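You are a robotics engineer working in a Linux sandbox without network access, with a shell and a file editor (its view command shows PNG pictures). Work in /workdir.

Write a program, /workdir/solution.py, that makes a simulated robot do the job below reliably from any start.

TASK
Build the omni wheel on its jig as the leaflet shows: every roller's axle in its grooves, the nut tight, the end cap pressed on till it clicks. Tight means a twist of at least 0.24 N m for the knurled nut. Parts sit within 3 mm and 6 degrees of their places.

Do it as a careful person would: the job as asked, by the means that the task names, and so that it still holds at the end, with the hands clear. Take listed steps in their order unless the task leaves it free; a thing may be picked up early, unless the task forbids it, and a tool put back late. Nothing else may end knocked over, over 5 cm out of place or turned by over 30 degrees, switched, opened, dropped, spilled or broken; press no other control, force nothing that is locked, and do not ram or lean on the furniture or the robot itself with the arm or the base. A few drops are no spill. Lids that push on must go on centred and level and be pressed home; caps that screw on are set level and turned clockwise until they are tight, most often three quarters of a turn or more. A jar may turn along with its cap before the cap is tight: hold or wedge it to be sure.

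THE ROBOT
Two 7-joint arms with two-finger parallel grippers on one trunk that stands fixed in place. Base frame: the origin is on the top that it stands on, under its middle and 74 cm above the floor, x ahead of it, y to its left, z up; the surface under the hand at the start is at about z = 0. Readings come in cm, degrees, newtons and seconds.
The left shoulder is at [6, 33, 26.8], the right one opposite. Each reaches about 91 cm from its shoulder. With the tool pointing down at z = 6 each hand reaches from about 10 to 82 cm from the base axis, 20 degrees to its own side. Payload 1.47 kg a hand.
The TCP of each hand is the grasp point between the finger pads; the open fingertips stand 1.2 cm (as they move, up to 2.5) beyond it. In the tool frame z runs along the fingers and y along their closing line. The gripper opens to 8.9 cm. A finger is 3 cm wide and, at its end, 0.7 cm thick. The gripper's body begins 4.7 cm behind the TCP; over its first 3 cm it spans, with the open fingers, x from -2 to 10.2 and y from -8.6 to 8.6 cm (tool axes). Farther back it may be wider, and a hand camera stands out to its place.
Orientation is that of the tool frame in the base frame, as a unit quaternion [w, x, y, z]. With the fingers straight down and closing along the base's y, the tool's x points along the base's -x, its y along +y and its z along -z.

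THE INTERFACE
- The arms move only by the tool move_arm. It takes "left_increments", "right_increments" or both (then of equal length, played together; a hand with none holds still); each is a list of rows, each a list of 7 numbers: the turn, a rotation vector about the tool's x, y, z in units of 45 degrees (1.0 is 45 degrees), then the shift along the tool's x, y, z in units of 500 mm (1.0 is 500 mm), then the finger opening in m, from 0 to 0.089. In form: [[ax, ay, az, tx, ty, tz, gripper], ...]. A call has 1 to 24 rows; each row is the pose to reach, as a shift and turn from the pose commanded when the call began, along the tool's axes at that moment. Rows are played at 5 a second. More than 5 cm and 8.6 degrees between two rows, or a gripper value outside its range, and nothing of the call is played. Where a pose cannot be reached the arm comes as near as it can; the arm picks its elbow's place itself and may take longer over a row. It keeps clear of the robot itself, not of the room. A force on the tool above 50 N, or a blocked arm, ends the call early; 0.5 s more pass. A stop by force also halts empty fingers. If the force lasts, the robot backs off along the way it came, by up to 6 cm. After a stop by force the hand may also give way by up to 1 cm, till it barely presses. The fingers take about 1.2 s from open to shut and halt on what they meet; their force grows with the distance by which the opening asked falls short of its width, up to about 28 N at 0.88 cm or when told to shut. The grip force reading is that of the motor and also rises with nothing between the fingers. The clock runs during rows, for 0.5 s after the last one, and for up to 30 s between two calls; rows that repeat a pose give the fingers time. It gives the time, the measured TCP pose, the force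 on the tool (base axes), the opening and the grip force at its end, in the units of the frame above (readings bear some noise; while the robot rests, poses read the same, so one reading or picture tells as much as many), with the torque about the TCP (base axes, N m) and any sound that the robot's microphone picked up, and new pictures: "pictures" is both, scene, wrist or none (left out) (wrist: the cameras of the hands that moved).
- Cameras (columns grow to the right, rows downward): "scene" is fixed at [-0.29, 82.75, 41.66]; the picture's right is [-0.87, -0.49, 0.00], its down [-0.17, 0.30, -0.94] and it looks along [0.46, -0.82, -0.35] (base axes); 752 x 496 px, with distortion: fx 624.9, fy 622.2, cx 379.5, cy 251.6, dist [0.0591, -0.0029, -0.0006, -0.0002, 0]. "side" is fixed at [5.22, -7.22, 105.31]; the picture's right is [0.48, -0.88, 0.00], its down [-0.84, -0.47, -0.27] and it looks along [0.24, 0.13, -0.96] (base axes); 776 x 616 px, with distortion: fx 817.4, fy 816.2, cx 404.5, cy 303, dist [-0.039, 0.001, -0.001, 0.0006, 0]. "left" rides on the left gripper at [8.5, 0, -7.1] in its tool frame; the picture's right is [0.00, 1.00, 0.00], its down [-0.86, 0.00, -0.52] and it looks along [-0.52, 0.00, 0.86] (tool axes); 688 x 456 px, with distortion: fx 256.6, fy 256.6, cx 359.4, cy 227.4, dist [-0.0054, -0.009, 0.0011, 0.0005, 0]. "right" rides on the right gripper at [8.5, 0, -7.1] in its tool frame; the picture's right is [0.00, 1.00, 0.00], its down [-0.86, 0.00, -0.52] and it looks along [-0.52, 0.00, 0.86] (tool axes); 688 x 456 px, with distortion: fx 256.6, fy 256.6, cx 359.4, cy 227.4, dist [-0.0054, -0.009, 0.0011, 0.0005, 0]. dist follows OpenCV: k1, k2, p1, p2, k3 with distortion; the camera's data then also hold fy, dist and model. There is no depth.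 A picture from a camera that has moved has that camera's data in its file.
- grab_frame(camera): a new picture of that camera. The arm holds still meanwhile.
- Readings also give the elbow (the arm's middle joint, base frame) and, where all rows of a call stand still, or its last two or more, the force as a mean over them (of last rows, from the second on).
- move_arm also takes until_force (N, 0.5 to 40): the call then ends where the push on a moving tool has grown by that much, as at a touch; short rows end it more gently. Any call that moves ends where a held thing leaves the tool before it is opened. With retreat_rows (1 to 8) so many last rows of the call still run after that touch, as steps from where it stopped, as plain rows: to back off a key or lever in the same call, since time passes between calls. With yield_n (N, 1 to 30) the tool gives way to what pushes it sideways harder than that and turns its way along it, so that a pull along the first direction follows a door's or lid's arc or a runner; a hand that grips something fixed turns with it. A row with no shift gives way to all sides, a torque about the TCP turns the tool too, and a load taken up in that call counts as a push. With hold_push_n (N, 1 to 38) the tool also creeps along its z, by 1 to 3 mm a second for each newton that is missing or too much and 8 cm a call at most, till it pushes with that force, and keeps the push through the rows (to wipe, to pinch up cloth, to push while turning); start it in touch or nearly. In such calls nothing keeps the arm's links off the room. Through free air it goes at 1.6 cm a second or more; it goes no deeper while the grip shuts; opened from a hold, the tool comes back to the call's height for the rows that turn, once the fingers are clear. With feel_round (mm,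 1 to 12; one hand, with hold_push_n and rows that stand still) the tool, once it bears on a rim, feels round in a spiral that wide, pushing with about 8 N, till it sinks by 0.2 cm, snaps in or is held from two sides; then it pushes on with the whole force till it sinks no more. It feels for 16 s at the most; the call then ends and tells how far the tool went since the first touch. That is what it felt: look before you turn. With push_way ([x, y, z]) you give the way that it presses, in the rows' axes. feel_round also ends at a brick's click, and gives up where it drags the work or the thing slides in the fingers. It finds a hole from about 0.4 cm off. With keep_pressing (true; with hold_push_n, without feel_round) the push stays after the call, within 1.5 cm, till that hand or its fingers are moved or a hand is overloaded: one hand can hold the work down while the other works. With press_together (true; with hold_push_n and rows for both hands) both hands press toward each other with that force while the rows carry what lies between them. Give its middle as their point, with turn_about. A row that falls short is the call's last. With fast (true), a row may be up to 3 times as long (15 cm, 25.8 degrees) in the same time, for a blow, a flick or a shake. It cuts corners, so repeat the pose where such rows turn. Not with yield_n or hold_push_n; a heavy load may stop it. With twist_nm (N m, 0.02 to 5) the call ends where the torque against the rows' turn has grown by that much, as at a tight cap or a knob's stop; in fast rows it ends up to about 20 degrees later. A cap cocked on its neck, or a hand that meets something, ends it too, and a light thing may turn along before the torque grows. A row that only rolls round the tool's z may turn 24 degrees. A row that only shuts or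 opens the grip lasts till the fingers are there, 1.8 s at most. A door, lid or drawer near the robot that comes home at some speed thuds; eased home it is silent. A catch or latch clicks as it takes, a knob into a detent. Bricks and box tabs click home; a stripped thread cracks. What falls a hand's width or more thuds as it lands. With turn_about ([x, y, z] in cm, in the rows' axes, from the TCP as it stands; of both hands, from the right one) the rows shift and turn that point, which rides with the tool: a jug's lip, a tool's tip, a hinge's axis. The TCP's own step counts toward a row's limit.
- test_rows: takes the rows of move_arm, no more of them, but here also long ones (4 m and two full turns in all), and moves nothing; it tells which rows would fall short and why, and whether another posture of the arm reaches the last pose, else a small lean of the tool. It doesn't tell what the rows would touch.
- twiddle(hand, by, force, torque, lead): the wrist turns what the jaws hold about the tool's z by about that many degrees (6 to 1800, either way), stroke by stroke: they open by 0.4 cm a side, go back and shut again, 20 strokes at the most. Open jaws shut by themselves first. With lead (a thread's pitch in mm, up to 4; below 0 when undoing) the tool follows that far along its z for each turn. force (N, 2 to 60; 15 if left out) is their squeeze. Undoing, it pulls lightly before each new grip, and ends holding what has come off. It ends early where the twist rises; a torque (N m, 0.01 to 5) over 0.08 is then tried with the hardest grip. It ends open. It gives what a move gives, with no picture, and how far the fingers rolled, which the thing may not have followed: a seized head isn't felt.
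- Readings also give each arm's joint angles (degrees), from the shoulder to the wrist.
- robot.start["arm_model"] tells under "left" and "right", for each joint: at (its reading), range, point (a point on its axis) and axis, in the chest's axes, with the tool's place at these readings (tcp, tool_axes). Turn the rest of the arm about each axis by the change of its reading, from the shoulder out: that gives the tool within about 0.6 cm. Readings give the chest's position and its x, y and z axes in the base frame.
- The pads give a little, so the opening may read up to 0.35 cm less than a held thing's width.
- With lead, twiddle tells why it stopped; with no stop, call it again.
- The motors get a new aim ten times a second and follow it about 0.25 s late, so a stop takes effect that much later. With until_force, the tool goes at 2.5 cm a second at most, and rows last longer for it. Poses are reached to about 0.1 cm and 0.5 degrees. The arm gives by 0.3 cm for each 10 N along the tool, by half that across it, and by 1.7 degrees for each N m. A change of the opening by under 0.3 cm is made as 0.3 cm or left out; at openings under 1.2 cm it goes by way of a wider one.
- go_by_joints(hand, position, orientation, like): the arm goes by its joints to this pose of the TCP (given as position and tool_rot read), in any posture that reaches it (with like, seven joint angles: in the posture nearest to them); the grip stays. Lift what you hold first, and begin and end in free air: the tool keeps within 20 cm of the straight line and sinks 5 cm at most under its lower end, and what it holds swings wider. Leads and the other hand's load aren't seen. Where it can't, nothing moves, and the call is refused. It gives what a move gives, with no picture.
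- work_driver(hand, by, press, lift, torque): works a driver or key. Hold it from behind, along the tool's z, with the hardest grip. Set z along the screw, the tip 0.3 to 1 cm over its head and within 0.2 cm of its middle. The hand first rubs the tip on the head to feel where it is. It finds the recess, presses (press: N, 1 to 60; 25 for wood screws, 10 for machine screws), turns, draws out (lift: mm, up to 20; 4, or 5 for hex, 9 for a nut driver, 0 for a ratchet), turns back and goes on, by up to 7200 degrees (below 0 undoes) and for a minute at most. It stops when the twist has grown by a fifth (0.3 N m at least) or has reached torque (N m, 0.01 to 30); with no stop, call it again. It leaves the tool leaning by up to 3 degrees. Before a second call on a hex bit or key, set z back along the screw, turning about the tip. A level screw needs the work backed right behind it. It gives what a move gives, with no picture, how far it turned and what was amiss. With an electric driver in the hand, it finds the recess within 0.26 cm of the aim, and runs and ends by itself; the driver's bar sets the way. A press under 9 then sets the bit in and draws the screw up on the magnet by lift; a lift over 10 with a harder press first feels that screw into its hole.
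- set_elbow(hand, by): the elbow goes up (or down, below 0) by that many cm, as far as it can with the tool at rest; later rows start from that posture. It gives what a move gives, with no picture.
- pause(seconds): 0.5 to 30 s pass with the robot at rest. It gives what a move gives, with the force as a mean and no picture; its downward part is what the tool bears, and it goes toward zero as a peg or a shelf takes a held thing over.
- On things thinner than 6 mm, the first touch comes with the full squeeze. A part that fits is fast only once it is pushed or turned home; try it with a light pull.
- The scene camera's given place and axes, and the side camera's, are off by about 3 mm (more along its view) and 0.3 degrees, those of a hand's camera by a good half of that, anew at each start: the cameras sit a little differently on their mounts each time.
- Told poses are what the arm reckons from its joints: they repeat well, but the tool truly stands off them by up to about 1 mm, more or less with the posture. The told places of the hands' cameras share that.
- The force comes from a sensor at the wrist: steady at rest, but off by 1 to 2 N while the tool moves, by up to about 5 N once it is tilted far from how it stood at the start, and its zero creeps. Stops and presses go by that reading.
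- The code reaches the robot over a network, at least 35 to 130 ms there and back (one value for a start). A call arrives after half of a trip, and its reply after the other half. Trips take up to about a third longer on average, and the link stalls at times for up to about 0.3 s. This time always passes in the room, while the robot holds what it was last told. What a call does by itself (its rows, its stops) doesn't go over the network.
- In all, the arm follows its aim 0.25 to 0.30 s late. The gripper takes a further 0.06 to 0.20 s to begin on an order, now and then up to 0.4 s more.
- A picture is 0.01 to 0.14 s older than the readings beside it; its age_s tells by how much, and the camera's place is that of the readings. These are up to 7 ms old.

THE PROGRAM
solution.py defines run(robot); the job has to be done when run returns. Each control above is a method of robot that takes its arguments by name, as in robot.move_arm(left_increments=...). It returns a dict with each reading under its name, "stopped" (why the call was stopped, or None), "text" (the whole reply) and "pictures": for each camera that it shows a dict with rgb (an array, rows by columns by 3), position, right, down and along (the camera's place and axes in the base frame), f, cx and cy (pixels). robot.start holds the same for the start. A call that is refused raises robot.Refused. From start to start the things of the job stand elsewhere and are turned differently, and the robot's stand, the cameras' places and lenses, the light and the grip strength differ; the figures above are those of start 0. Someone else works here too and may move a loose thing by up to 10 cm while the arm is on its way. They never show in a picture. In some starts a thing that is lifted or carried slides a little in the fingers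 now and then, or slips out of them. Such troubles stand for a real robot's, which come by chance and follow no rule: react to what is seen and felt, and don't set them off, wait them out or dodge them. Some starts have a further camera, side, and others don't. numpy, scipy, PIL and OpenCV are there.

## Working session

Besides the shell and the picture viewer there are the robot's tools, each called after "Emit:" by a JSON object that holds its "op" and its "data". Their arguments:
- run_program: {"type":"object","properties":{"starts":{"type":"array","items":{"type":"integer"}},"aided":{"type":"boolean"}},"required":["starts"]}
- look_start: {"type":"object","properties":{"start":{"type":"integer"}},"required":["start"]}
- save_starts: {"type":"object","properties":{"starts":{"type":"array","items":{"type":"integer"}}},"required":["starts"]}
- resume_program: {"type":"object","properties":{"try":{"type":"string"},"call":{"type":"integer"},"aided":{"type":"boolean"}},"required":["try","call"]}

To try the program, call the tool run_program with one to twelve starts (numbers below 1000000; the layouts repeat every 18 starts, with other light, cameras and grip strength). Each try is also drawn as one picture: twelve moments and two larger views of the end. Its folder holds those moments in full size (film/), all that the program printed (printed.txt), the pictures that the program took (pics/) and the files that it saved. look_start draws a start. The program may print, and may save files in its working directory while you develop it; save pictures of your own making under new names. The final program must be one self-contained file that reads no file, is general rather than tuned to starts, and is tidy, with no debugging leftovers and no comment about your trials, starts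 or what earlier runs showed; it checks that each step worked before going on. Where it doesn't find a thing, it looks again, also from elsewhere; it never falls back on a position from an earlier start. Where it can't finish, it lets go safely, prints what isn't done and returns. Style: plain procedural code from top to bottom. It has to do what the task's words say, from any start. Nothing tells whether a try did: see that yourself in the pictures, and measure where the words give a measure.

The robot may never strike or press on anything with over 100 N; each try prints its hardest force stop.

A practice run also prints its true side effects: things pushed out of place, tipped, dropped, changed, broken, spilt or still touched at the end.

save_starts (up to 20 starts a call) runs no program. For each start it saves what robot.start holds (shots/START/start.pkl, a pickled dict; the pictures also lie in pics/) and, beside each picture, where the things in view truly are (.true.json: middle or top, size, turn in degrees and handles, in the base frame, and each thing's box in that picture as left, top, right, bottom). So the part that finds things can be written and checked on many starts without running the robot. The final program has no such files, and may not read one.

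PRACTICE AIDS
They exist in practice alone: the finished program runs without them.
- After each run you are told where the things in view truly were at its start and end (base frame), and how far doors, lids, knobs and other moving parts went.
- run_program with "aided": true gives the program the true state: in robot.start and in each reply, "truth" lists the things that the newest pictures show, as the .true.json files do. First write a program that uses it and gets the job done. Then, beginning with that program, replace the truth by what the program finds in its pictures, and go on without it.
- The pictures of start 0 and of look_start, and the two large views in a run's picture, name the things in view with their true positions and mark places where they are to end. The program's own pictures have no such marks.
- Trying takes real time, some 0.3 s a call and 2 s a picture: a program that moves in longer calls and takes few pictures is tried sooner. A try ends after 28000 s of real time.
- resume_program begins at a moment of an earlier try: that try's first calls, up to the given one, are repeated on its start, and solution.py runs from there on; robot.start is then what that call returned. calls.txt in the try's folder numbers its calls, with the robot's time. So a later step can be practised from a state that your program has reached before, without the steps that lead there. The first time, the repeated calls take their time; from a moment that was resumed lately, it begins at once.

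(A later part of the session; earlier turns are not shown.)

```bash
cd /workdir && cat src/c_arms.py src/d_camera.py
```

```text
# ---------------------------------------------------------------- arms

# Balls that enclose the right arm (the left is its mirror): link, place from the shoulder at zero angles, radius.
LINK_BALLS = np.array([
    [1, 0, 7, 0, 5.2], [1, 0, 7, 8, 5.2], [1, 0, 3.5, 13, 5], [1, 0, 0, 18, 5], [2, 2, 0, 24, 5],
    [2, 5.25, 0, 29.3, 5.2], [3, 5.25, -8, 29.3, 5.5], [3, 1.5, -7.5, 35, 5.2], [3, -2.5, -4, 41, 4.8],
    [3, -2.5, 0, 46, 4.5], [4, -2.5, -1, 52, 4.3], [4, -2.5, -5, 58, 4], [4, -2.5, -6, 63.5, 4.3],
    [5, -2.5, 0, 63.5, 4.3], [5, -10.1, 0, 62, 4.5], [5, -10.1, 0, 68, 4.3]])
TOOL_BALLS = np.array([[0, 0, -14, 4.3], [0, 0, -8.5, 4], [8.7, 0, -8, 2.3], [5.5, 0, -10.5, 1.5],
                       [-3.5, 0, -10, 2.3], [0, 4.5, -6, 2.2], [0, -4.5, -6, 2.2], [0, 0, 0, 2.5]])
RADII = np.r_[LINK_BALLS[:, 4], TOOL_BALLS[:, 3]]
HIGH = 20  # height of the TCP at which a hand and its load pass over everything on the table


def load_arms(start):
    chest, axes = np.array(start["chest position"], float), np.array(start["chest axes"], float).T
    for hand, told in start["arm_model"].items():
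        axis = np.array(told["axis"]) @ axes.T
        ARM[hand] = {"at": np.array(told["at"]), "range": np.array(told["range"]).T,
                     "point": np.array(told["point"]) @ axes.T + chest, "axis": axis / norm(axis, axis=1)[:, None],
                     "tcp": axes @ told["tcp"] + chest, "tool": axes @ np.array(told["tool_axes"]).T}
        point, axis, tcp, R, _ = [part[0] for part in forward(hand, np.zeros((1, 7)))]
        ARM[hand].update(at=np.zeros(7), point=point, axis=axis, tcp=tcp, tool=R,
                         balls=point[0] + LINK_BALLS[:, 1:4] * [1, 1 if hand == "right" else -1, 1])


def forward(hand, q):
    """Joint points, joint axes, TCP, tool axes and link turns for the postures q (n x 7)."""
    arm, n = ARM[hand], len(q)
    R, shift = np.tile(np.eye(3), (n, 1, 1)), np.zeros((n, 3))
    points, axes, turns = np.empty((n, 7, 3)), np.empty((n, 7, 3)), np.empty((n, 7, 3, 3))
    angles = np.radians(q - arm["at"])[..., None, None]
    for i, (point, (x, y, z)) in enumerate(zip(arm["point"], arm["axis"])):
        points[:, i], axes[:, i] = R @ point + shift, R @ arm["axis"][i]
        K = np.array([[0, -z, y], [z, 0, -x], [-y, x, 0]])
        R = turns[:, i] = R @ (np.eye(3) + np.sin(angles[:, i]) * K + (1 - np.cos(angles[:, i])) * (K @ K))
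        shift = points[:, i] - R @ point
    return points, axes, R @ arm["tcp"] + shift, R @ arm["tool"], turns


def reach(hand, q, T, rounds):
    """Moves the postures q by the least joint motion to the tool pose T; also tells which got there."""
    for _ in range(rounds):
        points, axes, tcp, R, _ = forward(hand, q)
        miss = np.c_[(T[:3, 3] - tcp) / 30, Rotation.from_matrix(T[:3, :3] @ R.transpose(0, 2, 1)).as_rotvec()]
        J = np.concatenate([np.cross(axes, tcp[:, None] - points) / 30, axes], 2)
        dq = np.degrees(J @ np.linalg.solve(J.transpose(0, 2, 1) @ J + 1e-3 * np.eye(6), miss[..., None]))[..., 0]
        q = np.clip(q + dq * np.minimum(1, 25 / (abs(dq).max(1, keepdims=True) + 1e-9)), *ARM[hand]["range"])
    return q, norm(miss, axis=1) < 3e-3


def arm_balls(hand, q):
    points, _, tcp, R, turns = forward(hand, q)
    k = LINK_BALLS[:, 0].astype(int)
    links = points[:, k] + np.einsum("nkij,kj->nki", turns[:, k], ARM[hand]["balls"] - ARM[hand]["point"][k])
    return np.concatenate([links, tcp[:, None] + TOOL_BALLS[:, :3] @ R.transpose(0, 2, 1)], 1)


def rod_distance(points, a, b):
    a, along = np.array(a, float), np.subtract(b, a)
    t = np.clip((points - a) @ along / (along @ along), 0, 1)
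    return norm(points - a - t[..., None] * along, axis=-1)


def room_distance(points):
    """Distance of points from the walls, the leaflet and the robot's camera mast with its foot and plate."""
    x, y, z = np.moveaxis(put(inv(ROOM["leaflet"]), points), -1, 0)
    board = np.maximum.reduce([0.587 * z - 0.81 * x, abs(y) - 21, z - 26.5])
    foot = np.maximum(norm(points[..., :2] - [-0.6, 0], axis=-1) - 5.5, points[..., 2] - 8)
    plate = abs(points - [-3, 0, 9.7]) - [10, 2.5, 1.4]
    return np.minimum.reduce([board, 20.5 - x, points[..., 1] - ROOM["wall"], foot,
                              norm(np.maximum(plate, 0), axis=-1) + np.minimum(plate.max(-1), 0),
                              rod_distance(points, [-1, 0, 11], [-19, 0, 80]) - 2.3])


def arm_clearance(hand, q):
    """For each posture, the least gap between the arm and the room, the robot and the parts' height.
    Down among the parts the gripper is left to gripper_gap()."""
    balls, links = arm_balls(hand, q), len(LINK_BALLS)
    gap = room_distance(balls)
    gap[:, links:] += np.where(balls[:, -1:, 2] < HIGH - 3, 6, 1)
    gap[:, :links] = np.minimum(gap[:, :links], balls[:, :links, 2] - 11)
    for side in HANDS:
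        shoulder, k = ARM[side]["point"][0], 8 * (side == hand)
        gap[:, k:] = np.minimum(gap[:, k:], rod_distance(balls[:, k:], shoulder * [1, 1, 0], shoulder) - 5.2)
    gap[:, 12:] = np.minimum(gap[:, 12:], (norm(balls[:, 12:, None] - balls[:, None, :4], axis=-1) - RADII[:4]).min(2))
    return (gap - RADII).min(1)


def gap_between_arms(hand, q, q_other):
    apart = norm(arm_balls(hand, q)[:, :, None] - arm_balls(other(hand), q_other[None])[0], axis=-1)
    return (apart - RADII - RADII[:, None]).min((1, 2))


def posture_cost(hand, q):
    low, high = ARM[hand]["range"]
    slack, gap = np.minimum(q - low, high - q) - [0, 0, 0, 6, 0, 0, 0], arm_clearance(hand, q)
    return ((np.maximum(0, 15 - slack) ** 2).sum(1) / 10 + 3 * np.maximum(0, 5 - gap) ** 2
            + 1000 * ((gap < 0.5) | (slack.min(1) < 3)))


def postures(hand, poses):
    """Runs of postures in which the arm follows the poses, best first, with their costs."""
    aim = poses[0][:3, 3] - ARM[hand]["point"][0]
    bearing = math.degrees(math.atan2(aim[1], aim[0])) * (1 if hand == "right" else -1)
    seeds = [[bearing + swing, lift, -swing * k, 130, -0.3 * swing, 70, roll] for swing in range(-100, 101, 20)
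             for lift, k in ((-20, 1), (20, 1), (-50, 0.7)) for roll in (-100, 100)]
    first, ok = reach(hand, np.array([joints(hand)] + seeds), poses[0], 24)
    run = [first[ok]]
    if not ok.any():
        return [], np.zeros(0)
    cost = posture_cost(hand, run[0])
    for T in poses[1:]:
        q, ok = reach(hand, run[-1], T, 7)
        run, cost = run + [q], np.maximum(cost, posture_cost(hand, q) + 1000 * ~ok)
    cost += (abs(run[0][:, 2]) + abs(run[0][:, 4])) / 20 + abs(run[0] - joints(hand)).sum(1) / 60
    order = [i for i in np.argsort(cost) if cost[i] < 1000]
    return np.stack(run, 1)[order], cost[order]


def call(name, **arguments):
    NOW["reply"] = getattr(NOW["robot"], name)(**arguments)
    return NOW["reply"]


def move(hand, T, opening=None, step=3.0, rest=0, **options):
    """Moves the tool along a straight line to T, or holds it still for None. Tells why it stopped early, if so."""
    if opening is not None:
        NOW[hand]["opening"] = opening
    while True:
        here = tool(hand)
        way = np.zeros(6) if T is None else step_between(here, T, here[:3, :3])
        count = max(1, math.ceil(max(norm(way[:3]) / step, norm(way[3:]) / 7)))
        shares = np.minimum(1, np.arange(1, count + rest + 1) / count)[:24]
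        rows = [[*(way[3:] * s / 45), *(way[:3] * s / 50), NOW[hand]["opening"] / 100] for s in shares]
        reply = call("move_arm", **{hand + "_increments": np.array(rows).tolist()}, **options)
        if reply["stopped"] or count <= 24 or norm(step_between(here, tool(hand))) < 1:
            return reply["stopped"]


def settle(hand, T):
    """Takes out what a move has left of its way to T."""
    for _ in range(3):
        miss = step_between(tool(hand), T)
        if norm(miss[:3]) < 0.025 and norm(miss[3:]) < 0.25:
            break
        move(hand, T)


def grip(hand, opening):
    move(hand, None, opening, rest=2)


def lift(hand):
    here = tool(hand)
    if here[2, 3] < HIGH - 0.5:
        return move(hand, raised(here, HIGH - here[2, 3]))


def way_to(hand, run):
    """The postures from the present one to the end of a run, or None if the room or the parts are in the way."""
    way = joints(hand) + np.linspace(0, 1, 21)[:, None] * (run[0] - joints(hand))
    gap, heights = arm_clearance(hand, way), forward(hand, way)[2][:, 2]
    if gap.min() > min(1, gap[0] - 0.1, gap[-1] - 0.1) and heights.min() > min(HIGH, heights[0]) - 2.5:
        return np.vstack([way, run[1:]])
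    return None


def clear_of_other(hand, way, q_other):
    gap = gap_between_arms(hand, way, q_other)
    return gap.min() > min(2, gap[0] - 0.1) and gap[-1] > 1.5


def swing(hand, T, q):
    try:
        call("go_by_joints", hand=hand, position=(T[:3, 3] - NOW[hand]["offset"]).tolist(), like=q.tolist(),
             orientation=np.roll(Rotation.from_matrix(T[:3, :3]).as_quat(), 1).tolist())
    except NOW["robot"].Refused:
        return False
    return norm(step_between(tool(hand), T)[:3]) < 1


def rest_poses(hand):
    side = 1 if hand == "left" else -1
    return [pose([33, 35 * side, 33]) @ DOWN, pose([30, 33 * side, 66], 0, -40) @ DOWN]


def park(hand, passing=None):
    """Takes a hand out of the way; if postures of the other arm are given, out of their way too."""
    if passing is None and any(norm((tool(hand) - T)[:3, 3]) < 2 for T in rest_poses(hand)):
        return True
    lift(hand)
    for _ in range(2):
        for T in rest_poses(hand):
            for run in postures(hand, [T])[0]:
                if passing is None or clear_of_other(other(hand), passing, run[0]):
                    way = way_to(hand, run)
                    if way is not None and clear_of_other(hand, way, joints(other(hand))) and swing(hand, T, run[0]):
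                        return True
        log("park: no way", hand, passing is None, joints(hand))  # dbg
        if passing is not None:
            break
        move(hand, above_middle(hand))
    return False


def above(T):
    return raised(T, max(0, HIGH - T[2, 3]))


def above_middle(hand):
    """The tool as it is turned now, high over the middle of the table."""
    return nudged(tool(hand), [28, 0, 28] - tool(hand)[:3, 3])


def travel(hand, *poses):
    """Brings the tool over the table to above the first pose, ready to go on through all of them."""
    poses = [above(poses[0]), *poses]
    if not len(postures(hand, poses)[0]):
        return False
    park(other(hand))
    lift(hand)
    for detour in (None, rest_poses(hand)[0], pose([30, 0, 30]) @ DOWN):
        if detour is not None:
            log("travel: detour", hand, joints(hand))  # dbg
            if not go_over(hand, [detour]):
                continue
        if go_over(hand, poses):
            return True
    return False


def go_over(hand, poses):
    """Goes by the joints to the first pose, in a posture that suits the others too; the other arm makes room."""
    ways = [way for run in postures(hand, poses)[0][:25] for way in [way_to(hand, run)] if way is not None]
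    for way in ways:
        if clear_of_other(hand, way, joints(other(hand))) and swing(hand, poses[0], way[20]):
            return True
    log("go over: making room", hand, len(ways))  # dbg
    return any(park(other(hand), way) and swing(hand, poses[0], way[20]) for way in ways[:8])


# ---------------------------------------------------------------- pictures

def told_camera(picture):
    T = pose(picture["position"])
    T[:3, :3] = Rotation.from_matrix(np.array([picture["right"], picture["down"], picture["along"]]).T).as_matrix()
    return T


def load_cameras(start):
    for hand in HANDS:
        MOUNT[hand] = inv(tool(hand)) @ told_camera(start["pictures"][hand])
        NOW[hand]["told mount"] = MOUNT[hand]


def gradients(image):
    return [cv2.Sobel(image, -1, dx, 1 - dx, ksize=3, scale=1 / 8) for dx in (1, 0)]


def edge_field(image, floor):
    """Direction of the edges as a vector at twice their angle: of length 1 at clear edges, 0 on even ground."""
    gx, gy = gradients(image)
    xx, yy, xy = [(a * b).sum(2) for a, b in ((gx, gx), (gy, gy), (gx, gy))]
    return np.dstack([xx - yy, 2 * xy]) / (xx + yy + (floor * (image.mean(2) + 0.15)) ** 2)[..., None]


def between(values, low, high, soft):
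    return np.clip(np.minimum(values - low, high - values) / soft + 0.5, 0, 1)


def colour_maps(hand, image):
    """How well each pixel fits each colour, judged against the table as this hand's camera first saw it."""
    level = np.log(image + 0.03)
    red, blue, light = level[..., 0] - level[..., 1], level[..., 2] - level[..., 1], level.mean(2)
    if "table" not in NOW[hand]:
        counts, bins = np.histogram(red[:len(red) // 2], 100, (-0.5, 0.5))
        table = abs(red - bins[counts.argmax()] - 0.005) < 0.03
        NOW[hand]["table"] = [np.median(channel[table]) for channel in (red, blue, light)]
    red, blue = red - NOW[hand]["table"][0], blue - NOW[hand]["table"][1]
    table = between(red, -0.1, 0.065, 0.04) * between(blue, -0.12, 0.12, 0.05)
    light = light - (np.median(light[table > 0.9]) if table.mean() > 0.05 else NOW[hand]["table"][2])
    neutral = between(red, 0.065, 0.24, 0.04) * between(blue, -0.06, 0.3, 0.05)
    return {"table": table, "grey": neutral * between(light, -0.55, 9, 0.2), "dark": neutral * between(light, -9, -0.42, 0.2),
            "steel": neutral * between(light, -0.95, 9, 0.2),
            "wood": between(red, 0.21, 0.5, 0.05) * between(blue, -0.5, -0.04, 0.05), "blue": between(blue, 0.38, 9, 0.2),
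            "orange": between(red, 0.48, 1.1, 0.1) * between(blue, -9, -0.22, 0.1),
            "red": between(red, 0.55, 9, 0.2) * between(blue, -0.22, 0.3, 0.1)}


def make_view(hand, picture):
    T = tool(hand)
    T[:3, :3] = told_camera(picture)[:3, :3] @ NOW[hand]["told mount"][:3, :3].T
    image = cv2.GaussianBlur(picture["rgb"].astype(np.float32) / 255, (0, 0), 0.7)
    return {"hand": hand, "tool": T, "opening": width(hand), "lens": picture, "image": image,
            "gradients": gradients(image), "colours": colour_maps(hand, image)}


def look(hand):
    return make_view(hand, NOW["robot"].grab_frame(camera=hand)["pictures"][hand])


def camera(view):
    return view["tool"] @ MOUNT[view["hand"]]


def project(view, points):
    lens = view["lens"]
    x, y, z = np.moveaxis(put(inv(camera(view)), points), -1, 0)
    x, y = [np.clip(c / np.maximum(z, 1e-3), -1.7, 1.7) for c in (x, y)]
    k1, k2, p1, p2, k3 = lens["dist"]
    r2 = np.minimum(x * x + y * y, 3.2)
    scale = 1 + r2 * (k1 + r2 * (k2 + r2 * k3))
    return np.stack([lens["f"] * (x * scale + 2 * p1 * x * y + p2 * (r2 + 2 * x * x)) + lens["cx"],
                     lens["fy"] * (y * scale + 2 * p2 * x * y + p1 * (r2 + 2 * y * y)) + lens["cy"]], -1)


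def sample(image, pixels):
    pixels = pixels.astype(np.float32)
    return cv2.remap(image, pixels if pixels.ndim == 3 else pixels[None], None, cv2.INTER_LINEAR).reshape(
        *pixels.shape[:-1], *image.shape[2:])


def in_sight(view, points):
    """Whether points lie in the picture and not behind the gripper."""
    pixels = project(view, points)
    seen = np.all((pixels > 4) & (pixels < np.array(view["image"].shape[1::-1]) - 5), -1)
    low, high = gripper_boxes(view["opening"])
    enter, leave = crossing(put(inv(view["tool"]), points[seen])[:, None], MOUNT[view["hand"]][:3, 3],
                            low[:-3] - [0.1, 0, 0], high[:-3] + [0.1, 0, 0.1])
    seen[seen] = ~(leave > enter).any(1)
    return seen
```

```bash
cd /workdir && cat src/e_fit.py src/f_survey.py
```

```text
# ---------------------------------------------------------------- fitting shapes to pictures

COLOUR = {"jig": "grey", "hub": "grey", "inner spider": "blue", "middle spider": "grey", "outer spider": "orange",
          "roller": "dark", "washer": "steel", "nut": "dark", "cap": "red", "tray": "wood", "rest": "wood"}


def visible(thing, view, points, others):
    eye, seen = camera(view)[:3, 3], in_sight(view, points)
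    for blocker in {id(t): t for t in [thing, *others]}.values():
        if rod_distance(blocker["pose"][:3, 3], thing["pose"][:3, 3], eye) < 14:
            seen[seen] = ~hides(blocker["kind"], blocker["pose"], points[seen], eye)
    return seen


def visible_edges(thing, view, others):
    """Pairs of close points along the edges that the view shows of a thing, in the thing's own frame."""
    points, along = outline(thing["kind"], thing["pose"], camera(view)[:3, 3])
    seen = visible(thing, view, points, others)
    return put(inv(thing["pose"]), np.stack([points, points + 0.2 * along])[:, seen])


def edges_in_picture(view, T, pairs):
    """Pixels, normals and weights of edge points."""
    pixels, ahead = project(view, put(T, pairs))
    length = norm(ahead - pixels, axis=1) + 1e-6
    return pixels, (ahead - pixels)[:, ::-1] * [-1, 1] / length[:, None], np.minimum(length / 3, 1)


def nearest_edges(view, colour, pixels, normals, span):
    """How far along its normal each pixel is from a like edge of the picture, and whether there is one."""
    offsets = np.linspace(-span, span, int(5 * span) + 3)
    spots = pixels[:, None] + offsets[:, None] * normals[:, None]
    gx, gy = [sample(g, spots) for g in view["gradients"]]
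    nx, ny = normals.T[:, :, None, None]
    across, along = norm(gx * nx + gy * ny, axis=2), norm(gy * nx - gx * ny, axis=2)
    contrast = across / (sample(view["image"], spots).mean(2) + 0.15)
    side = np.maximum(*[sample(view["colours"][colour], spots + s * normals[:, None]) for s in (-2, 2)])
    merit = np.sqrt(contrast) * (side + 0.3) * np.exp(-offsets ** 2 / (0.7 * span ** 2))
    merit *= (contrast > 0.025) & (along < 0.5 * across)
    merit = merit[:, 1:-1] * (across[:, 1:-1] > across[:, :-2]) * (across[:, 1:-1] >= across[:, 2:])
    rows, k = np.arange(len(pixels)), merit.argmax(1) + 1
    wide = max(1, round(0.8 / (offsets[1] - offsets[0])))
    a, b, c = [across[rows, np.clip(k + d, 0, len(offsets) - 1)] for d in (-wide, 0, wide)]
    shift = np.clip(0.5 * (a - c) / np.minimum(a - 2 * b + c, -1e-9), -0.6, 0.6)
    return offsets[k] + shift * wide * (offsets[1] - offsets[0]), merit.max(1) > 0


def pixel_rates(view, points, centre, axes):
    """How the pixels of points move for each of the six steps of nudged() about a centre."""
    rate = np.stack([project(view, points + d) - project(view, points - d) for d in 0.01 * np.eye(3)], -1) / 0.02
    return np.concatenate([rate @ axes, np.radians(np.cross((points - centre)[:, None], rate)) @ axes], -1)


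def fit(groups, views, slack, others=(), axes=np.eye(3), error=0.3, calibrate=False):
    """Fits groups of things, each moving as one, to the views. slack: how far they may be off in the six steps
    of nudged(); error: how far their edges may be off. With calibrate, the camera's mount is fitted as well."""
    hand, things = views[0]["hand"], [(6 * i, thing, thing["pose"]) for i, group in enumerate(groups) for thing in group]
    slack = np.r_[np.tile(slack, len(groups)), np.array([0.3, 0.3, 0.3, 0.4, 0.4, 0.4]) * calibrate] + 1e-5
    steps, mount, others = np.zeros(len(slack)), MOUNT[hand], [*others, *(thing for _, thing, _ in things)]
    for stage, share in enumerate([1, 1, 0.7, 0.5, 0.3, 0.2, 0, 0]):
        if stage in (0, 4):
            sights = [(i, thing, view, visible_edges(thing, view, others)) for i, thing, _ in things for view in views]
        H, g = np.diag(slack ** -2), -steps / slack ** 2
        for i, thing, view, pairs in sights:
            if pairs.shape[1] < 8:
                continue
            eye, T, points = camera(view), thing["pose"], put(thing["pose"], pairs[0])
            span = max(1.6, share * error * view["lens"]["f"] / norm(T[:3, 3] - eye[:3, 3]))
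            pixels, normals, weight = edges_in_picture(view, T, pairs)
            miss, found = nearest_edges(view, COLOUR[thing["kind"]], pixels, normals, span)
            J = np.zeros((len(miss), len(steps)))
            J[:, i:i + 6] = np.einsum("nk,nkj->nj", normals, pixel_rates(view, points, T[:3, 3], axes))
            if calibrate:
                J[:, -6:] = -np.einsum("nk,nkj->nj", normals, pixel_rates(view, points, eye[:3, 3], eye[:3, :3]))
            weight = weight * found / (1 + (miss / (span / 3)) ** 2) / math.sqrt(1 + weight.sum() / 10) / 0.35 ** 2
            H, g = H + J.T @ (J * weight[:, None]), g + J.T @ (miss * weight)
        steps += np.linalg.solve(H, g)
        for i, thing, start in things:
            thing["pose"] = nudged(start, steps[i:i + 6], axes)
        MOUNT[hand] = nudged(mount, steps[-6:], mount[:3, :3])


def agreement(thing, views, others=()):
    """From 0 to 1: how far the views show the thing's edges and its colour where its pose puts them."""
    colour, sums = COLOUR[thing["kind"]], np.zeros(4)
    for view in views:
        pairs, points = visible_edges(thing, view, others), skin(thing)[:500]
        ray = camera(view)[:3, 3] - points
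        points = points[visible(thing, view, points + 0.3 * ray / norm(ray, axis=1)[:, None], others)]
        if pairs.shape[1] and len(points):
            pixels, normals, weight = edges_in_picture(view, thing["pose"], pairs)
            miss, found = nearest_edges(view, colour, pixels, normals, 2)
            tint = sample(view["colours"][colour], project(view, points)).mean()
            sums += [weight @ (found * between(miss, -1.1, 1.1, 0.6)), weight.sum(), tint * weight.sum(), 1]
    return sums[0] / (sums[1] + 3) * min(1, sums[2] / (sums[1] + 1e-6) / 0.5)


# ---------------------------------------------------------------- finding things on the table

PIXEL = 0.2
BARREL = np.array([(s * z, s * barrel(z)) for s in (1, -1) for z in np.linspace(-2.33, 2.33, 9)])
# Faces seen from above (height, outlines), the turn after which they repeat, and the height of the thing's origin.
FACES = {
    "jig": ([(0.81, [oblong(5.37, 5.37)])], 90, 0),
    "hub": ([(0.58, [circle(2.3)]), (5.89, [circle(1.2)]), (9.06, [circle(0.5)])], 5, 0),
    "inner spider": ([(1.65, [star(0), oblong(1.14, 1.14)])], 90, 0),
    "middle spider": ([(2.92, [star(45), oblong(1.14, 1.14)])], 90, 0),
    "outer spider": ([(0.88, [star(45), oblong(1.14, 1.14)])], 90, 0),
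    "roller": ([(1.7, [BARREL])], 180, 1.7),
    "washer": ([(1.4, [circle(1.9), circle(0.6)])], 5, 1.0),
    "nut": ([(1.1, [circle(1.72)])], 5, 0),
    "cap": ([(0.9, [circle(1.1)])], 5, 0),
    "tray": ([(1.5, [oblong(9.2, 3.2)])], 180, 0),
}


def plan_view(views, colour, height, low, high):
    """The views laid onto a level plane: a map of one colour, and the edge field."""
    xs, ys = [np.arange(a, b, PIXEL) for a, b in zip(low, high)]
    grid = np.dstack([*np.meshgrid(xs, ys), np.full((len(ys), len(xs)), height)])
    maps, total = np.zeros(grid.shape, np.float32), 1e-3
    for view in views:
        coarse, eye = cv2.resize(grid, None, fx=0.25, fy=0.25), camera(view)[:3, 3]
        weight = cv2.erode(in_sight(view, coarse).astype(np.float32), np.ones((3, 3)))
        weight *= (20 * (eye[2] - height)) ** 2 / norm(coarse - eye, axis=2) ** 4
        weight, pixels = cv2.resize(weight, grid.shape[1::-1])[..., None], project(view, grid)
        maps += weight * np.dstack([sample(view["colours"][colour], pixels), edge_field(sample(view["image"], pixels), 0.06)])
        total = total + weight
    return maps / total


def template(loops, yaw):
    """Weights that score a plan view for a face: its colour inside and not around it, and its edges."""
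    half = int(max(norm(loop, axis=1).max() for loop in loops) / PIXEL) + 5
    loops = [np.round((loop @ pose(yaw=yaw)[:2, :2].T / PIXEL + half + 0.375) * 4).astype(np.int32) for loop in loops]
    mask = cv2.resize(cv2.fillPoly(np.zeros((8 * half + 4,) * 2, np.float32), loops, 1), (2 * half + 1,) * 2,
                      interpolation=cv2.INTER_AREA)
    ring = cv2.dilate(mask, np.ones((7, 7))) - mask
    field = edge_field(np.dstack([cv2.GaussianBlur(mask, (0, 0), 0.8) / 10] * 3), 0.1)
    return np.dstack([mask / mask.sum() - 0.5 * ring / ring.sum(), field / norm(field, axis=2).sum()])


def candidates(kind, views, low, high, count, level=0):
    """The likeliest poses of a kind of thing within a rectangle of the table."""
    faces, period, origin = FACES[kind]
    low, high, yaws = np.subtract(low, 9), np.add(high, 9), np.arange(0, period, 10 if kind == "roller" else 5)
    scores = []
    for height, loops in faces:
        maps = plan_view(views, COLOUR[kind], height + level, low, high)
        scores.append([sum(cv2.filter2D(maps[..., c], -1, weights[..., c]) for c in range(3))
                       for weights in [template(loops, yaw) for yaw in yaws]])
    scores = (np.mean(scores, 0) + np.min(scores, 0))[:, 45:-45, 45:-45] / 2
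    best, found = scores.max(0), []
    while len(found) < count and best.max() > 0.25:
        row, column = np.unravel_index(best.argmax(), best.shape)
        place = [*(low + 9 + PIXEL * np.array([column, row])), origin + level]
        found.append({"kind": kind, "pose": pose(place, yaws[scores[:, row, column].argmax()]), "score": best.max()})
        cv2.circle(best, (int(column), int(row)), int((5 if kind == "tray" else 2) / PIXEL), 0, -1)
    return found


def refine(thing, views, error=0.4):
    """Fits a thing that lies loose and tells how well the views agree with it."""
    others = [t for t in THINGS if t is not thing]
    views = sorted(views, key=lambda view: norm((camera(view) - thing["pose"])[:3, 3])
                   + 99 * (not in_sight(view, thing["pose"][None, :3, 3])[0]))[:3]
    if thing["kind"] == "roller":
        fit([[thing]], views, [0.5, 0.5, 0.5, 0, 12, 10], others, pose(yaw=yaw_of(thing["pose"]))[:3, :3], error)
        return agreement(thing, views, others)
    trials = [{**thing, "pose": nudged(thing["pose"], [0, 0, 0, 0, 0, turn])}
              for turn in {"hub": range(-45, 45, 15), "nut": (0, 15)}.get(thing["kind"], [0])]
    for trial in trials:
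        fit([[trial]], views, [0.5, 0.5, 0, 0, 0, 8], others, error=error)
        trial["merit"] = agreement(trial, views, others)
    best = max(trials, key=lambda t: t["merit"])
    thing["pose"] = best["pose"]
    return best["merit"]


# ---------------------------------------------------------------- survey

WANTED = {"jig": 1, "tray": 2, "inner spider": 1, "middle spider": 1, "outer spider": 1, "roller": 8,
          "washer": 1, "nut": 1, "cap": 1, "hub": 1}
TABLE = (-3, -58), (56, 52)
SURE = 0.38  # agreement from which a thing counts as seen


def known(kind):
    return [thing for thing in THINGS if thing["kind"] == kind]


def built(kind=None):
    return [thing for thing in THINGS if thing.get("built") and kind in (None, thing["kind"])]


def loose(kind=None):
    return [thing for thing in THINGS if not thing.get("built") and thing["kind"] in ([kind] if kind else GRIPS)]


def apart(a, b):
    return norm(a["pose"][:2, 3] - b["pose"][:2, 3])


def survey_views(x, yaw, near=None):
    """Looks down on the table from a row of places: all six, or the three nearest to a given y."""
    stations = list(zip(["left"] * 3 + ["right"] * 3, (5, 21, 37, -5, -20, -35)))
    if near is not None:
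        stations = [s for s in stations if s in sorted(stations, key=lambda s: abs(s[1] - near))[:3]]
    return [look(hand) for hand, y in stations if travel(hand, pose([x, y, 29], yaw, 26) @ DOWN)]


def measure_room(views):
    """Finds where the table ends at the wall on the right and at the leaflet's foot."""
    table = plan_view(views, "table", 0, (15, -85), (70, 45))[..., 0]
    rows = np.flatnonzero(table[:, :int(25 / PIXEL)].mean(1) > 0.5)
    strip = cv2.blur(table, (1, int(42 / PIXEL)), borderType=cv2.BORDER_REPLICATE)[int(65 / PIXEL):int(105 / PIXEL)]
    column = np.argmax(strip.min(0) < 0.1)
    row = strip[:, min(column + 3, strip.shape[1] - 1)].argmin()
    ROOM.update(wall=-85 + PIXEL * rows[0], leaflet=pose([15 + PIXEL * column - 0.4, -20 + PIXEL * row, 0]))


def detect(kind, views, low, high, count, level=0):
    """Adds up to so many things of a kind that the views show in a rectangle of the table and that aren't known."""
    found = []
    for thing in candidates(kind, views, low, high, count + len(known(kind)) + 2, level):
        if len(found) < count and room_distance(thing["pose"][:3, 3]) > 0 and all(apart(thing, t) > 1.5 for t in known(kind)):
            merit = refine(thing, views)
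            log("detect", kind, describe(thing), "score %.2f merit %.2f" % (thing["score"], merit))  # dbg
            if merit > SURE and all(apart(thing, t) > 1.5 for t in known(kind)):
                found.append(thing)
                THINGS.append(thing)
    return found


def add_rest(washer, views):
    """The wooden rest under the washer shows by its two ends."""
    yaws = range(0, 180, 5)
    ends = np.array([put(pose(washer["pose"][:3, 3], yaw), oblong(2.25, 0.55) @ np.eye(2, 3)) for yaw in yaws])
    wood = sum(sample(view["colours"]["wood"], project(view, ends)) * in_sight(view, ends) for view in views).sum(1)
    THINGS.append({"kind": "rest", "pose": pose(washer["pose"][:3, 3] * [1, 1, 0], yaws[wood.argmax()])})


def calibrate(hand, survey):
    """Finds the true mount of a hand's camera from looks at the jig from all round; gives the jig's pose by it."""
    jig, near = known("jig")[0], []
    for yaw in (0, -90, 180, 90) if hand == "left" else (0, 90, 180, -90):
        T = pose(jig["pose"][:3, 3], yaw) @ pose([3, 0, 14]) @ DOWN
        if travel(hand, T) and not move(hand, T):
            near.append(look(hand))
    views, marks = near + [view for view in survey if view["hand"] == hand], [dict(jig)]
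    for thing in [dict(t) for t in THINGS if "spider" in t["kind"]]:
        fit([[thing]], near, [0.3, 0.3, 0, 0, 0, 2], error=0.5)
        if agreement(thing, near) > 0.3:
            marks.append(thing)
    for error in (0.5, 0.15):
        fit([[t] for t in marks], views, [0.3, 0.3, 0, 0, 0, 2], known("roller"), error=error, calibrate=True)
    log("calibrate", hand, len(near), step_between(NOW[hand]["told mount"], MOUNT[hand], MOUNT[hand][:3, :3]).round(3),  # dbg
        [(describe(t), round(agreement(t, near), 2)) for t in marks])  # dbg
    return marks[0]["pose"]


def survey():
    """Finds the room, the jig and the parts, and brings both hands and their cameras into one frame."""
    ROOM.update(wall=-53.0, leaflet=pose([43, 0, 0]))
    views = survey_views(31, 0)
    measure_room(views)
    for kind, count in WANTED.items():
        THINGS.extend(candidates(kind, views, *TABLE, count) if kind == "jig" or "spider" in kind else [])
    jigs = [calibrate(hand, views) for hand in HANDS]
    for hand, jig in zip(HANDS, jigs):
        NOW[hand]["offset"] = (np.mean(jigs, 0) - jig)[:3, 3]
    for view in views:
        view["tool"] = nudged(view["tool"], NOW[view["hand"]]["offset"])
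    THINGS[:] = [{"kind": "jig", "pose": nudged(jigs[0], step_between(*jigs) / 2), "built": True}]
    for kind, count in list(WANTED.items())[1:]:
        detect(kind, views, *TABLE, count)
    for washer in known("washer"):
        add_rest(washer, views)


def search(kind, near=None):
    """Looks for the missing things of a kind, first around a place, then all over the table from several sides."""
    for x, yaw, place in [(31, 0, near)] * (near is not None) + [(31, 0, None), (22, 0, None), (20, 180, None)]:
        views = survey_views(x, yaw, None if place is None else place[1])
        draw("search", [], views)  # dbg
        area = TABLE if place is None else (place[:2] - 16, place[:2] + 16)
        if views and detect(kind, views, *area, WANTED[kind] - len(known(kind))):
            return True
    return False
```

```bash
cd /workdir && cat src/g_pick.py
```

```text
# ---------------------------------------------------------------- picking up

# Width between the fingers, height of the grip on the part, how far the fingertips go beyond it, and turns.
GRIPS = {
    "hub": (2.17, 4.3, 1.5, range(0, 360, 90)),
    "inner spider": (4.84, 1.27, 0.75, range(0, 360, 90)),
    "middle spider": (4.84, 2.54, 1.0, range(45, 360, 90)),
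    "outer spider": (4.84, 0.5, 0.3, range(45, 360, 90)),
    "roller": (2.75, 0, 0.65, (0, 180)),
    "washer": (3.8, 0.2, 0.5, range(0, 360, 15)),
    "nut": (3.46, 0.7, 0.45, range(15, 360, 30)),
    "cap": (2.2, 0.7, 0.35, range(0, 360, 15)),
}
AXLE = 6.0    # a roller that is hemmed in can be taken by the ends of its axle
HOVER = 5.5
REGRIP = 40   # cost of having to put a part down and take it anew


def obstacles(place, things):
    """Points on the room and on things around a place, thinned out with their distance."""
    grid = place * [1, 1, 0] + np.mgrid[-15:15:0.6, -15:15:0.6, 0.3:20:0.6].reshape(3, -1).T
    points = np.vstack([grid[abs(room_distance(grid) + 0.1) < 0.4]] + [skin(thing) for thing in things])
    points = points[norm(points[:, :2] - place[:2], axis=1) < np.minimum(16, 6.5 + 1.6 * points[:, 2])]
    cell = np.where(norm(points - place, axis=1) < 5.5, 0.2, 0.5)[:, None]
    return points[np.unique((points // cell + 512) @ [1 << 20, 1 << 10, 1], return_index=True)[1]]


def gripper_gap(T, opening, points):
    """The least gap between the points and the gripper on its way along its own axis to T."""
    low, high = gripper_boxes(opening)
    x, y, z = put(inv(T), points).T.astype(np.float32)
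    near = (x > -6) & (x < 11.5) & (abs(y) < 9.5) & (z < np.where((abs(x) < 3) & (abs(y) < opening / 2 + 3), 4, -1))
    x, y, z = x[near, None], y[near, None], z[near, None]
    outside = np.array([np.maximum(x - high[:, 0], low[:, 0] - x), np.maximum(y - high[:, 1], low[:, 1] - y), z - high[:, 2]])
    return (norm(np.maximum(outside, 0), axis=0) + np.minimum(outside.max(0), 0)).min(initial=2)


def grip_choices(kind):
    """Grips on a kind of part, the plainest first: cost, width, turn, leans, and the place of the part on the pads."""
    closed, _, beyond, yaws = GRIPS[kind]
    leaning = [(pitch, shift) for pitch in (-15, 15, -30, 30, -45, 45) for shift in (0, math.copysign(0.9, pitch))]
    choices = [(closed, yaw, pitch, 0, shift, beyond) for yaw in yaws for pitch, shift in [(0, 0)] + leaning]
    if "spider" in kind:  # leaning fingers reach the floors of the notches with one corner
        choices = [(closed, yaw, 0, 0, 0, beyond) for yaw in yaws] + [
            (3.98, yaw, 28 * side, 0, 1.2 * side, 0.27) for yaw in yaws for side in (1, -1)]
    if kind == "roller":
        leaning += [(0, 0), (0, -0.8), (0, 0.8)]
        choices = [(closed, yaw, pitch, roll, shift, depth) for yaw in yaws for pitch, shift in leaning
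                   for roll in (0, -12, 12, -24, 24, -36, 36) for depth in (beyond, 0.3)]
        choices += [(AXLE, yaw, pitch, 0, shift, 0.6) for yaw in (90, -90) for pitch, shift in leaning]
    return sorted((REGRIP * (across != closed or pitch != 0) + 0.3 * abs(pitch) + 0.4 * abs(roll) + 15 * abs(shift)
                   + 20 * (depth < beyond), across, yaw, pitch, roll, shift, depth) for across, yaw, pitch, roll, shift, depth in choices)


def grasps(thing, things):
    """Ways to grip a thing clear of the others, the best first: cost, tool pose, width and opening on the way down."""
    kind, found = thing["kind"], []
    points = obstacles(thing["pose"][:3, 3], [t for t in things if t is not thing])
    for cost, closed, yaw, pitch, roll, shift, depth in grip_choices(kind):
        if len(found) > 11 and cost > sorted(way[0] for way in found)[11]:
            break
        T = thing["pose"] @ pose([0, 0, GRIPS[kind][1]], yaw, pitch, roll) @ DOWN @ pose([shift, 0, depth - fingertip(closed)])
        tips = put(T, np.c_[oblong(1.5, closed / 2 + 0.9), np.full(4, fingertip(closed))])
        short = max(0, 0.12 - tips[:, 2].min()) / -T[2, 2]
        if T[2, 2] > -0.65 or depth - short < {"washer": 0.05, "roller": 0.25}.get(kind, 0.15):
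            continue
        T = backed(T, short)
        for play in (1.6, 0.8):
            gap = gripper_gap(T, closed + play, points)
            gap = min(gap, gripper_gap(T, closed, points) + 0.1) if gap > 0.03 else gap
            if gap > 0.03:
                found.append((cost + 60 * short + 6 * (play < 1) + 150 * max(0, 0.6 - gap) ** 2, T, closed, closed + play))
            if gap > 0.5 or gap < -0.45:
                break
    return sorted(found, key=lambda way: way[0])


def backed(T, distance):
    return T @ pose([0, 0, -distance])


def plan_grasp(thing, handicap):
    """The best way to a thing, given a further cost for each hand: cost, hand, tool pose, width and opening."""
    best = (1000, None, None, None, None)
    if thing["kind"] == "roller":
        thing["pose"] = pose(thing["pose"][:3, 3], yaw_of(thing["pose"]), -math.degrees(math.asin(thing["pose"][2, 0])))
    for cost, T, closed, opening in grasps(thing, THINGS)[:30]:
        for hand in HANDS:
            total = cost + handicap[hand] + norm(T[:2, 3] - ARM[hand]["point"][0, :2]) / 8
            total += 25 * sum(h == hand and norm(step_between(T, tried)) < 3 for h, tried in thing.get("failed", []))
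            if total < best[0]:
                total += postures(hand, [above(backed(T, HOVER)), backed(T, HOVER), T])[1].min(initial=1000)
                best = min(best, (total, hand, T, closed, opening), key=lambda way: way[0])
    log("plan", thing["kind"], describe(thing), "cost %.0f" % best[0], best[1], best[1] and (step_between(thing["pose"], best[2] @ DOWN, thing["pose"][:3, :3])[:3].round(1), Rotation.from_matrix((inv(thing["pose"]) @ best[2] @ DOWN)[:3, :3]).as_euler("ZYX", degrees=True).round(), round(best[4], 2)))  # dbg
    return best


def clear_to_go(hand, T):
    """Whether the arm can go straight on to T with the gripper clear of everything."""
    q, ok = reach(hand, joints(hand)[None], T, 10)
    points = obstacles(T[:3, 3], THINGS)
    return ok[0] and posture_cost(hand, q)[0] < 100 and all(
        gripper_gap(nudged(T, share * step_between(T, tool(hand))), NOW[hand]["opening"], points) > 1 for share in (0, 0.3, 0.6))


def side_look(hand):
    """A second look from a little to one side."""
    for x, y in ((-5, 5), (-5, -5), (-7, 0), (0, 6), (0, -6)):
        aside = tool(hand) @ pose([x, y, -1.5])
        if clear_to_go(hand, aside) and not move(hand, aside):
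            return [look(hand)]
    return []


def forget(thing):
    THINGS[:] = [t for t in THINGS if t is not thing]


def find_again(thing):
    log("LOST", thing["kind"], describe(thing))  # dbg
    forget(thing)
    return search(thing["kind"], thing["pose"][:3, 3])


def holds(hand):
    return bool(NOW[hand]["thing"]) and abs(width(hand) - NOW[hand]["closed"] + 0.1) < 0.4


def let_go(hand):
    """Opens the fingers a little and draws the hand back."""
    grip(hand, min(8.9, max(width(hand), NOW[hand]["closed"]) + 0.6))
    NOW[hand]["thing"] = None
    move(hand, backed(tool(hand), 2), step=0.5)
    move(hand, raised(tool(hand), 4))


def pick(thing, plan):
    """Looks at a thing closely, grips it and lifts it. Tells whether the hand has it."""
    _, hand, T, closed, opening = plan
    before, failed = thing["pose"], thing.setdefault("failed", [])
    grasp = inv(before) @ T
    if not travel(hand, backed(T, HOVER), T) or move(hand, backed(T, HOVER), opening):
        failed.append((hand, T))
        return False
    views = side_look(hand) if thing["kind"] in ("roller", "hub") else []
    if views:
        move(hand, backed(T, HOVER))
    views.append(look(hand))
    was = describe(thing)  # dbg
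    merit = refine(thing, views, 0.3)
    log("pick", was, "->", describe(thing), "merit %.2f" % merit, versus(thing))  # dbg
    draw("pick", [thing], views)  # dbg
    if merit < SURE:
        find_again(thing)
        return False
    change = step_between(before, thing["pose"])
    if norm(change[:3]) > 0.6 or abs(change[5]) > 16:
        return False
    T = thing["pose"] @ grasp
    move(hand, backed(T, 2.5))
    if not move(hand, T, step=0.3, until_force=5) or norm(step_between(tool(hand), T)[:3]) < 0.3:
        settle(hand, T)
        grip(hand, max(1.25, closed - 1.1))
    log("gripped", forces(hand), NOW["reply"][hand + "_gripper_force"], step_between(T, tool(hand)))  # dbg
    NOW[hand].update(thing=thing, held=inv(grasp), closed=closed, origin=thing["pose"])
    if not holds(hand):
        failed.append((hand, T))
        let_go(hand)
        return False
    failed.clear()
    move(hand, backed(tool(hand), 3), step=1)
    if room_distance(skin(thing) * [1, 1, 0] + [0, 0, 9.7]).min() < 1 and thing["pose"][0, 3] < 20:
        move(hand, nudged(tool(hand), [4, 0, 1]), step=1)
    lift(hand)
    return True


def check_grip(hand, view):
    """Measures how the part sits in the fingers, where it may have slid, and tells how well the view agrees."""
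    thing, axes = NOW[hand]["thing"], view["tool"][:3, :3]
    slack = [0.2, 0.05, 0.2, 0.5, 0.7 if thing["kind"] == "roller" else 2, 1.5]
    sinks = np.arange(0, 3.3 if thing["kind"] == "hub" else 1.3, 0.4)
    starts = [[0, 0, z, 0, 0, 0] for z in sinks] + [[x, 0, z, 0, pitch, 0] for pitch in (0, -10, 10, -22, 22)
                                                    for x in (0, -0.6, 0.6) for z in [-0.4, *sinks]]
    best = {"merit": -1}
    for count, start in enumerate(starts):
        if count >= len(sinks) and best["merit"] > 0.5:
            break
        trial = {**thing, "pose": nudged(view["tool"] @ NOW[hand]["held"], start, axes)}
        fit([[trial]], [view], slack if count < len(sinks) else np.add(slack, [0, 0, 0, 0, 4, 0]), built(), axes, 0.25)
        trial["merit"] = agreement(trial, [view], built()) - 0.02 * (count > 0)
        best = max(best, trial, key=lambda t: t["merit"])
    thing["pose"], held = best["pose"], inv(view["tool"]) @ best["pose"]
    log("  grip", step_between(NOW[hand]["held"], held), "merit %.2f" % best["merit"], count, versus(thing))  # dbg
    if best["merit"] > SURE:
        NOW[hand]["held"] = held
    return best["merit"]


def best_turn(hand, thing, held, target, leans, height):
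    """Of a held part's poses that look alike at the target, the one that suits the arm and leaves the gripper
    most room when the part is a given height above it: cost, room and turn."""
    if thing["kind"] == "roller":
        roll = math.degrees(math.atan2(-held[2, 1], -held[2, 2]))
        turns = [(abs(lean - leans[0]) / 2, pose(roll=lean) @ pose(yaw=flip) @ pose(roll=roll))
                 for lean in leans for flip in (0, 180)]
    else:
        turns = [(0, pose(yaw=yaw)) for yaw in range(0, 360, 45 if thing["kind"] in ("washer", "nut", "cap") else 90)]
    options, points = [], obstacles(target[:3, 3], [t for t in THINGS if t is not thing])
    across = AXLE if thing["kind"] == "roller" and abs(held[1, 0]) > 0.7 else GRIPS[thing["kind"]][0]
    for cost, turn in turns:
        T = target @ turn @ inv(held)
        gap = gripper_gap(raised(T, height), across + 0.6, points)
        costs = postures(hand, [above(T), raised(T, 6), T])[1]
        options.append((cost + costs.min(initial=1000) + 100 * max(0, 0.5 - gap) ** 2, gap, turn))
    return min(options, key=lambda option: option[0])


def finished_wheel():
    return {"kind": "wheel", "pose": known("jig")[0]["pose"]}


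def free_spots(hand):
    """Places on the table with room all round for the held part, best in reach of both hands."""
    thing = NOW[hand]["thing"]
    spots = np.mgrid[14:54:1.0, -44:44:1.0, 8:9].reshape(3, -1).T
    points = np.vstack([skin(t)[::7, :2] for t in [*THINGS, finished_wheel()] if t is not thing])
    room = np.minimum(cKDTree(points).query(spots[:, :2])[0], room_distance(spots) - 4) - (6.2 if "spider" in thing["kind"] else 3.2)
    cost = 15 * np.maximum(0, 2 - room) ** 2 + 1000 * (room < 0.3) + norm(spots[:, :2] - [30, 0], axis=1) / 4
    cost += 3 * np.maximum(0, 14.5 - norm(spots[:, :2] - finished_wheel()["pose"][:2, 3], axis=1)) ** 2
    for side in HANDS:
        far = norm(spots[:, :2] - ARM[side]["point"][0, :2], axis=1)
        cost += ((far < 28) | (far > 62)) * (1000 if side == hand else REGRIP)
    found = []
    for spot in spots[np.argsort(cost)[:(cost < 1000).sum()]] * [1, 1, 0]:
        if len(found) < 5 and all(norm(spot - earlier) > 4 for earlier in found):
            found.append(spot)
    return [spot + [0, 0, 1.39 * (thing["kind"] == "roller")] for spot in found]


def set_down(hand):
    """Puts the held part down on a free spot of the table, or else back where it came from."""
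    thing, state = NOW[hand]["thing"], NOW[hand]
    for place in [pose(spot, yaw) for spot in free_spots(hand) for yaw in (0, 90)] + [None]:
        cost, _, turn = (0, 0, None) if place is None else best_turn(hand, thing, state["held"], place, [0], 0)
        target = state["origin"] if place is None else place @ turn
        log("  spot", target[:3, 3], "cost %.0f" % cost)  # dbg
        if cost < 60 and travel(hand, target @ inv(state["held"])):
            break
    else:
        target = pose(tool(hand)[:3, 3] * [1, 1, 0]) @ pose([0, 0, state["origin"][2, 3]])
    move(hand, raised(target @ inv(state["held"]), 4.5))
    if holds(hand):
        view = look(hand)
        check_grip(hand, view)
        draw("aside", [thing], [view])  # dbg
        if not move(hand, raised(target @ inv(state["held"]), 0.7), step=0.4, until_force=5):
            move(hand, raised(target @ inv(state["held"]), -0.5), step=0.08, until_force=3)
        log("  set down", step_between(target, tool(hand) @ state["held"]), forces(hand))  # dbg
    thing["pose"] = target
    let_go(hand)
```

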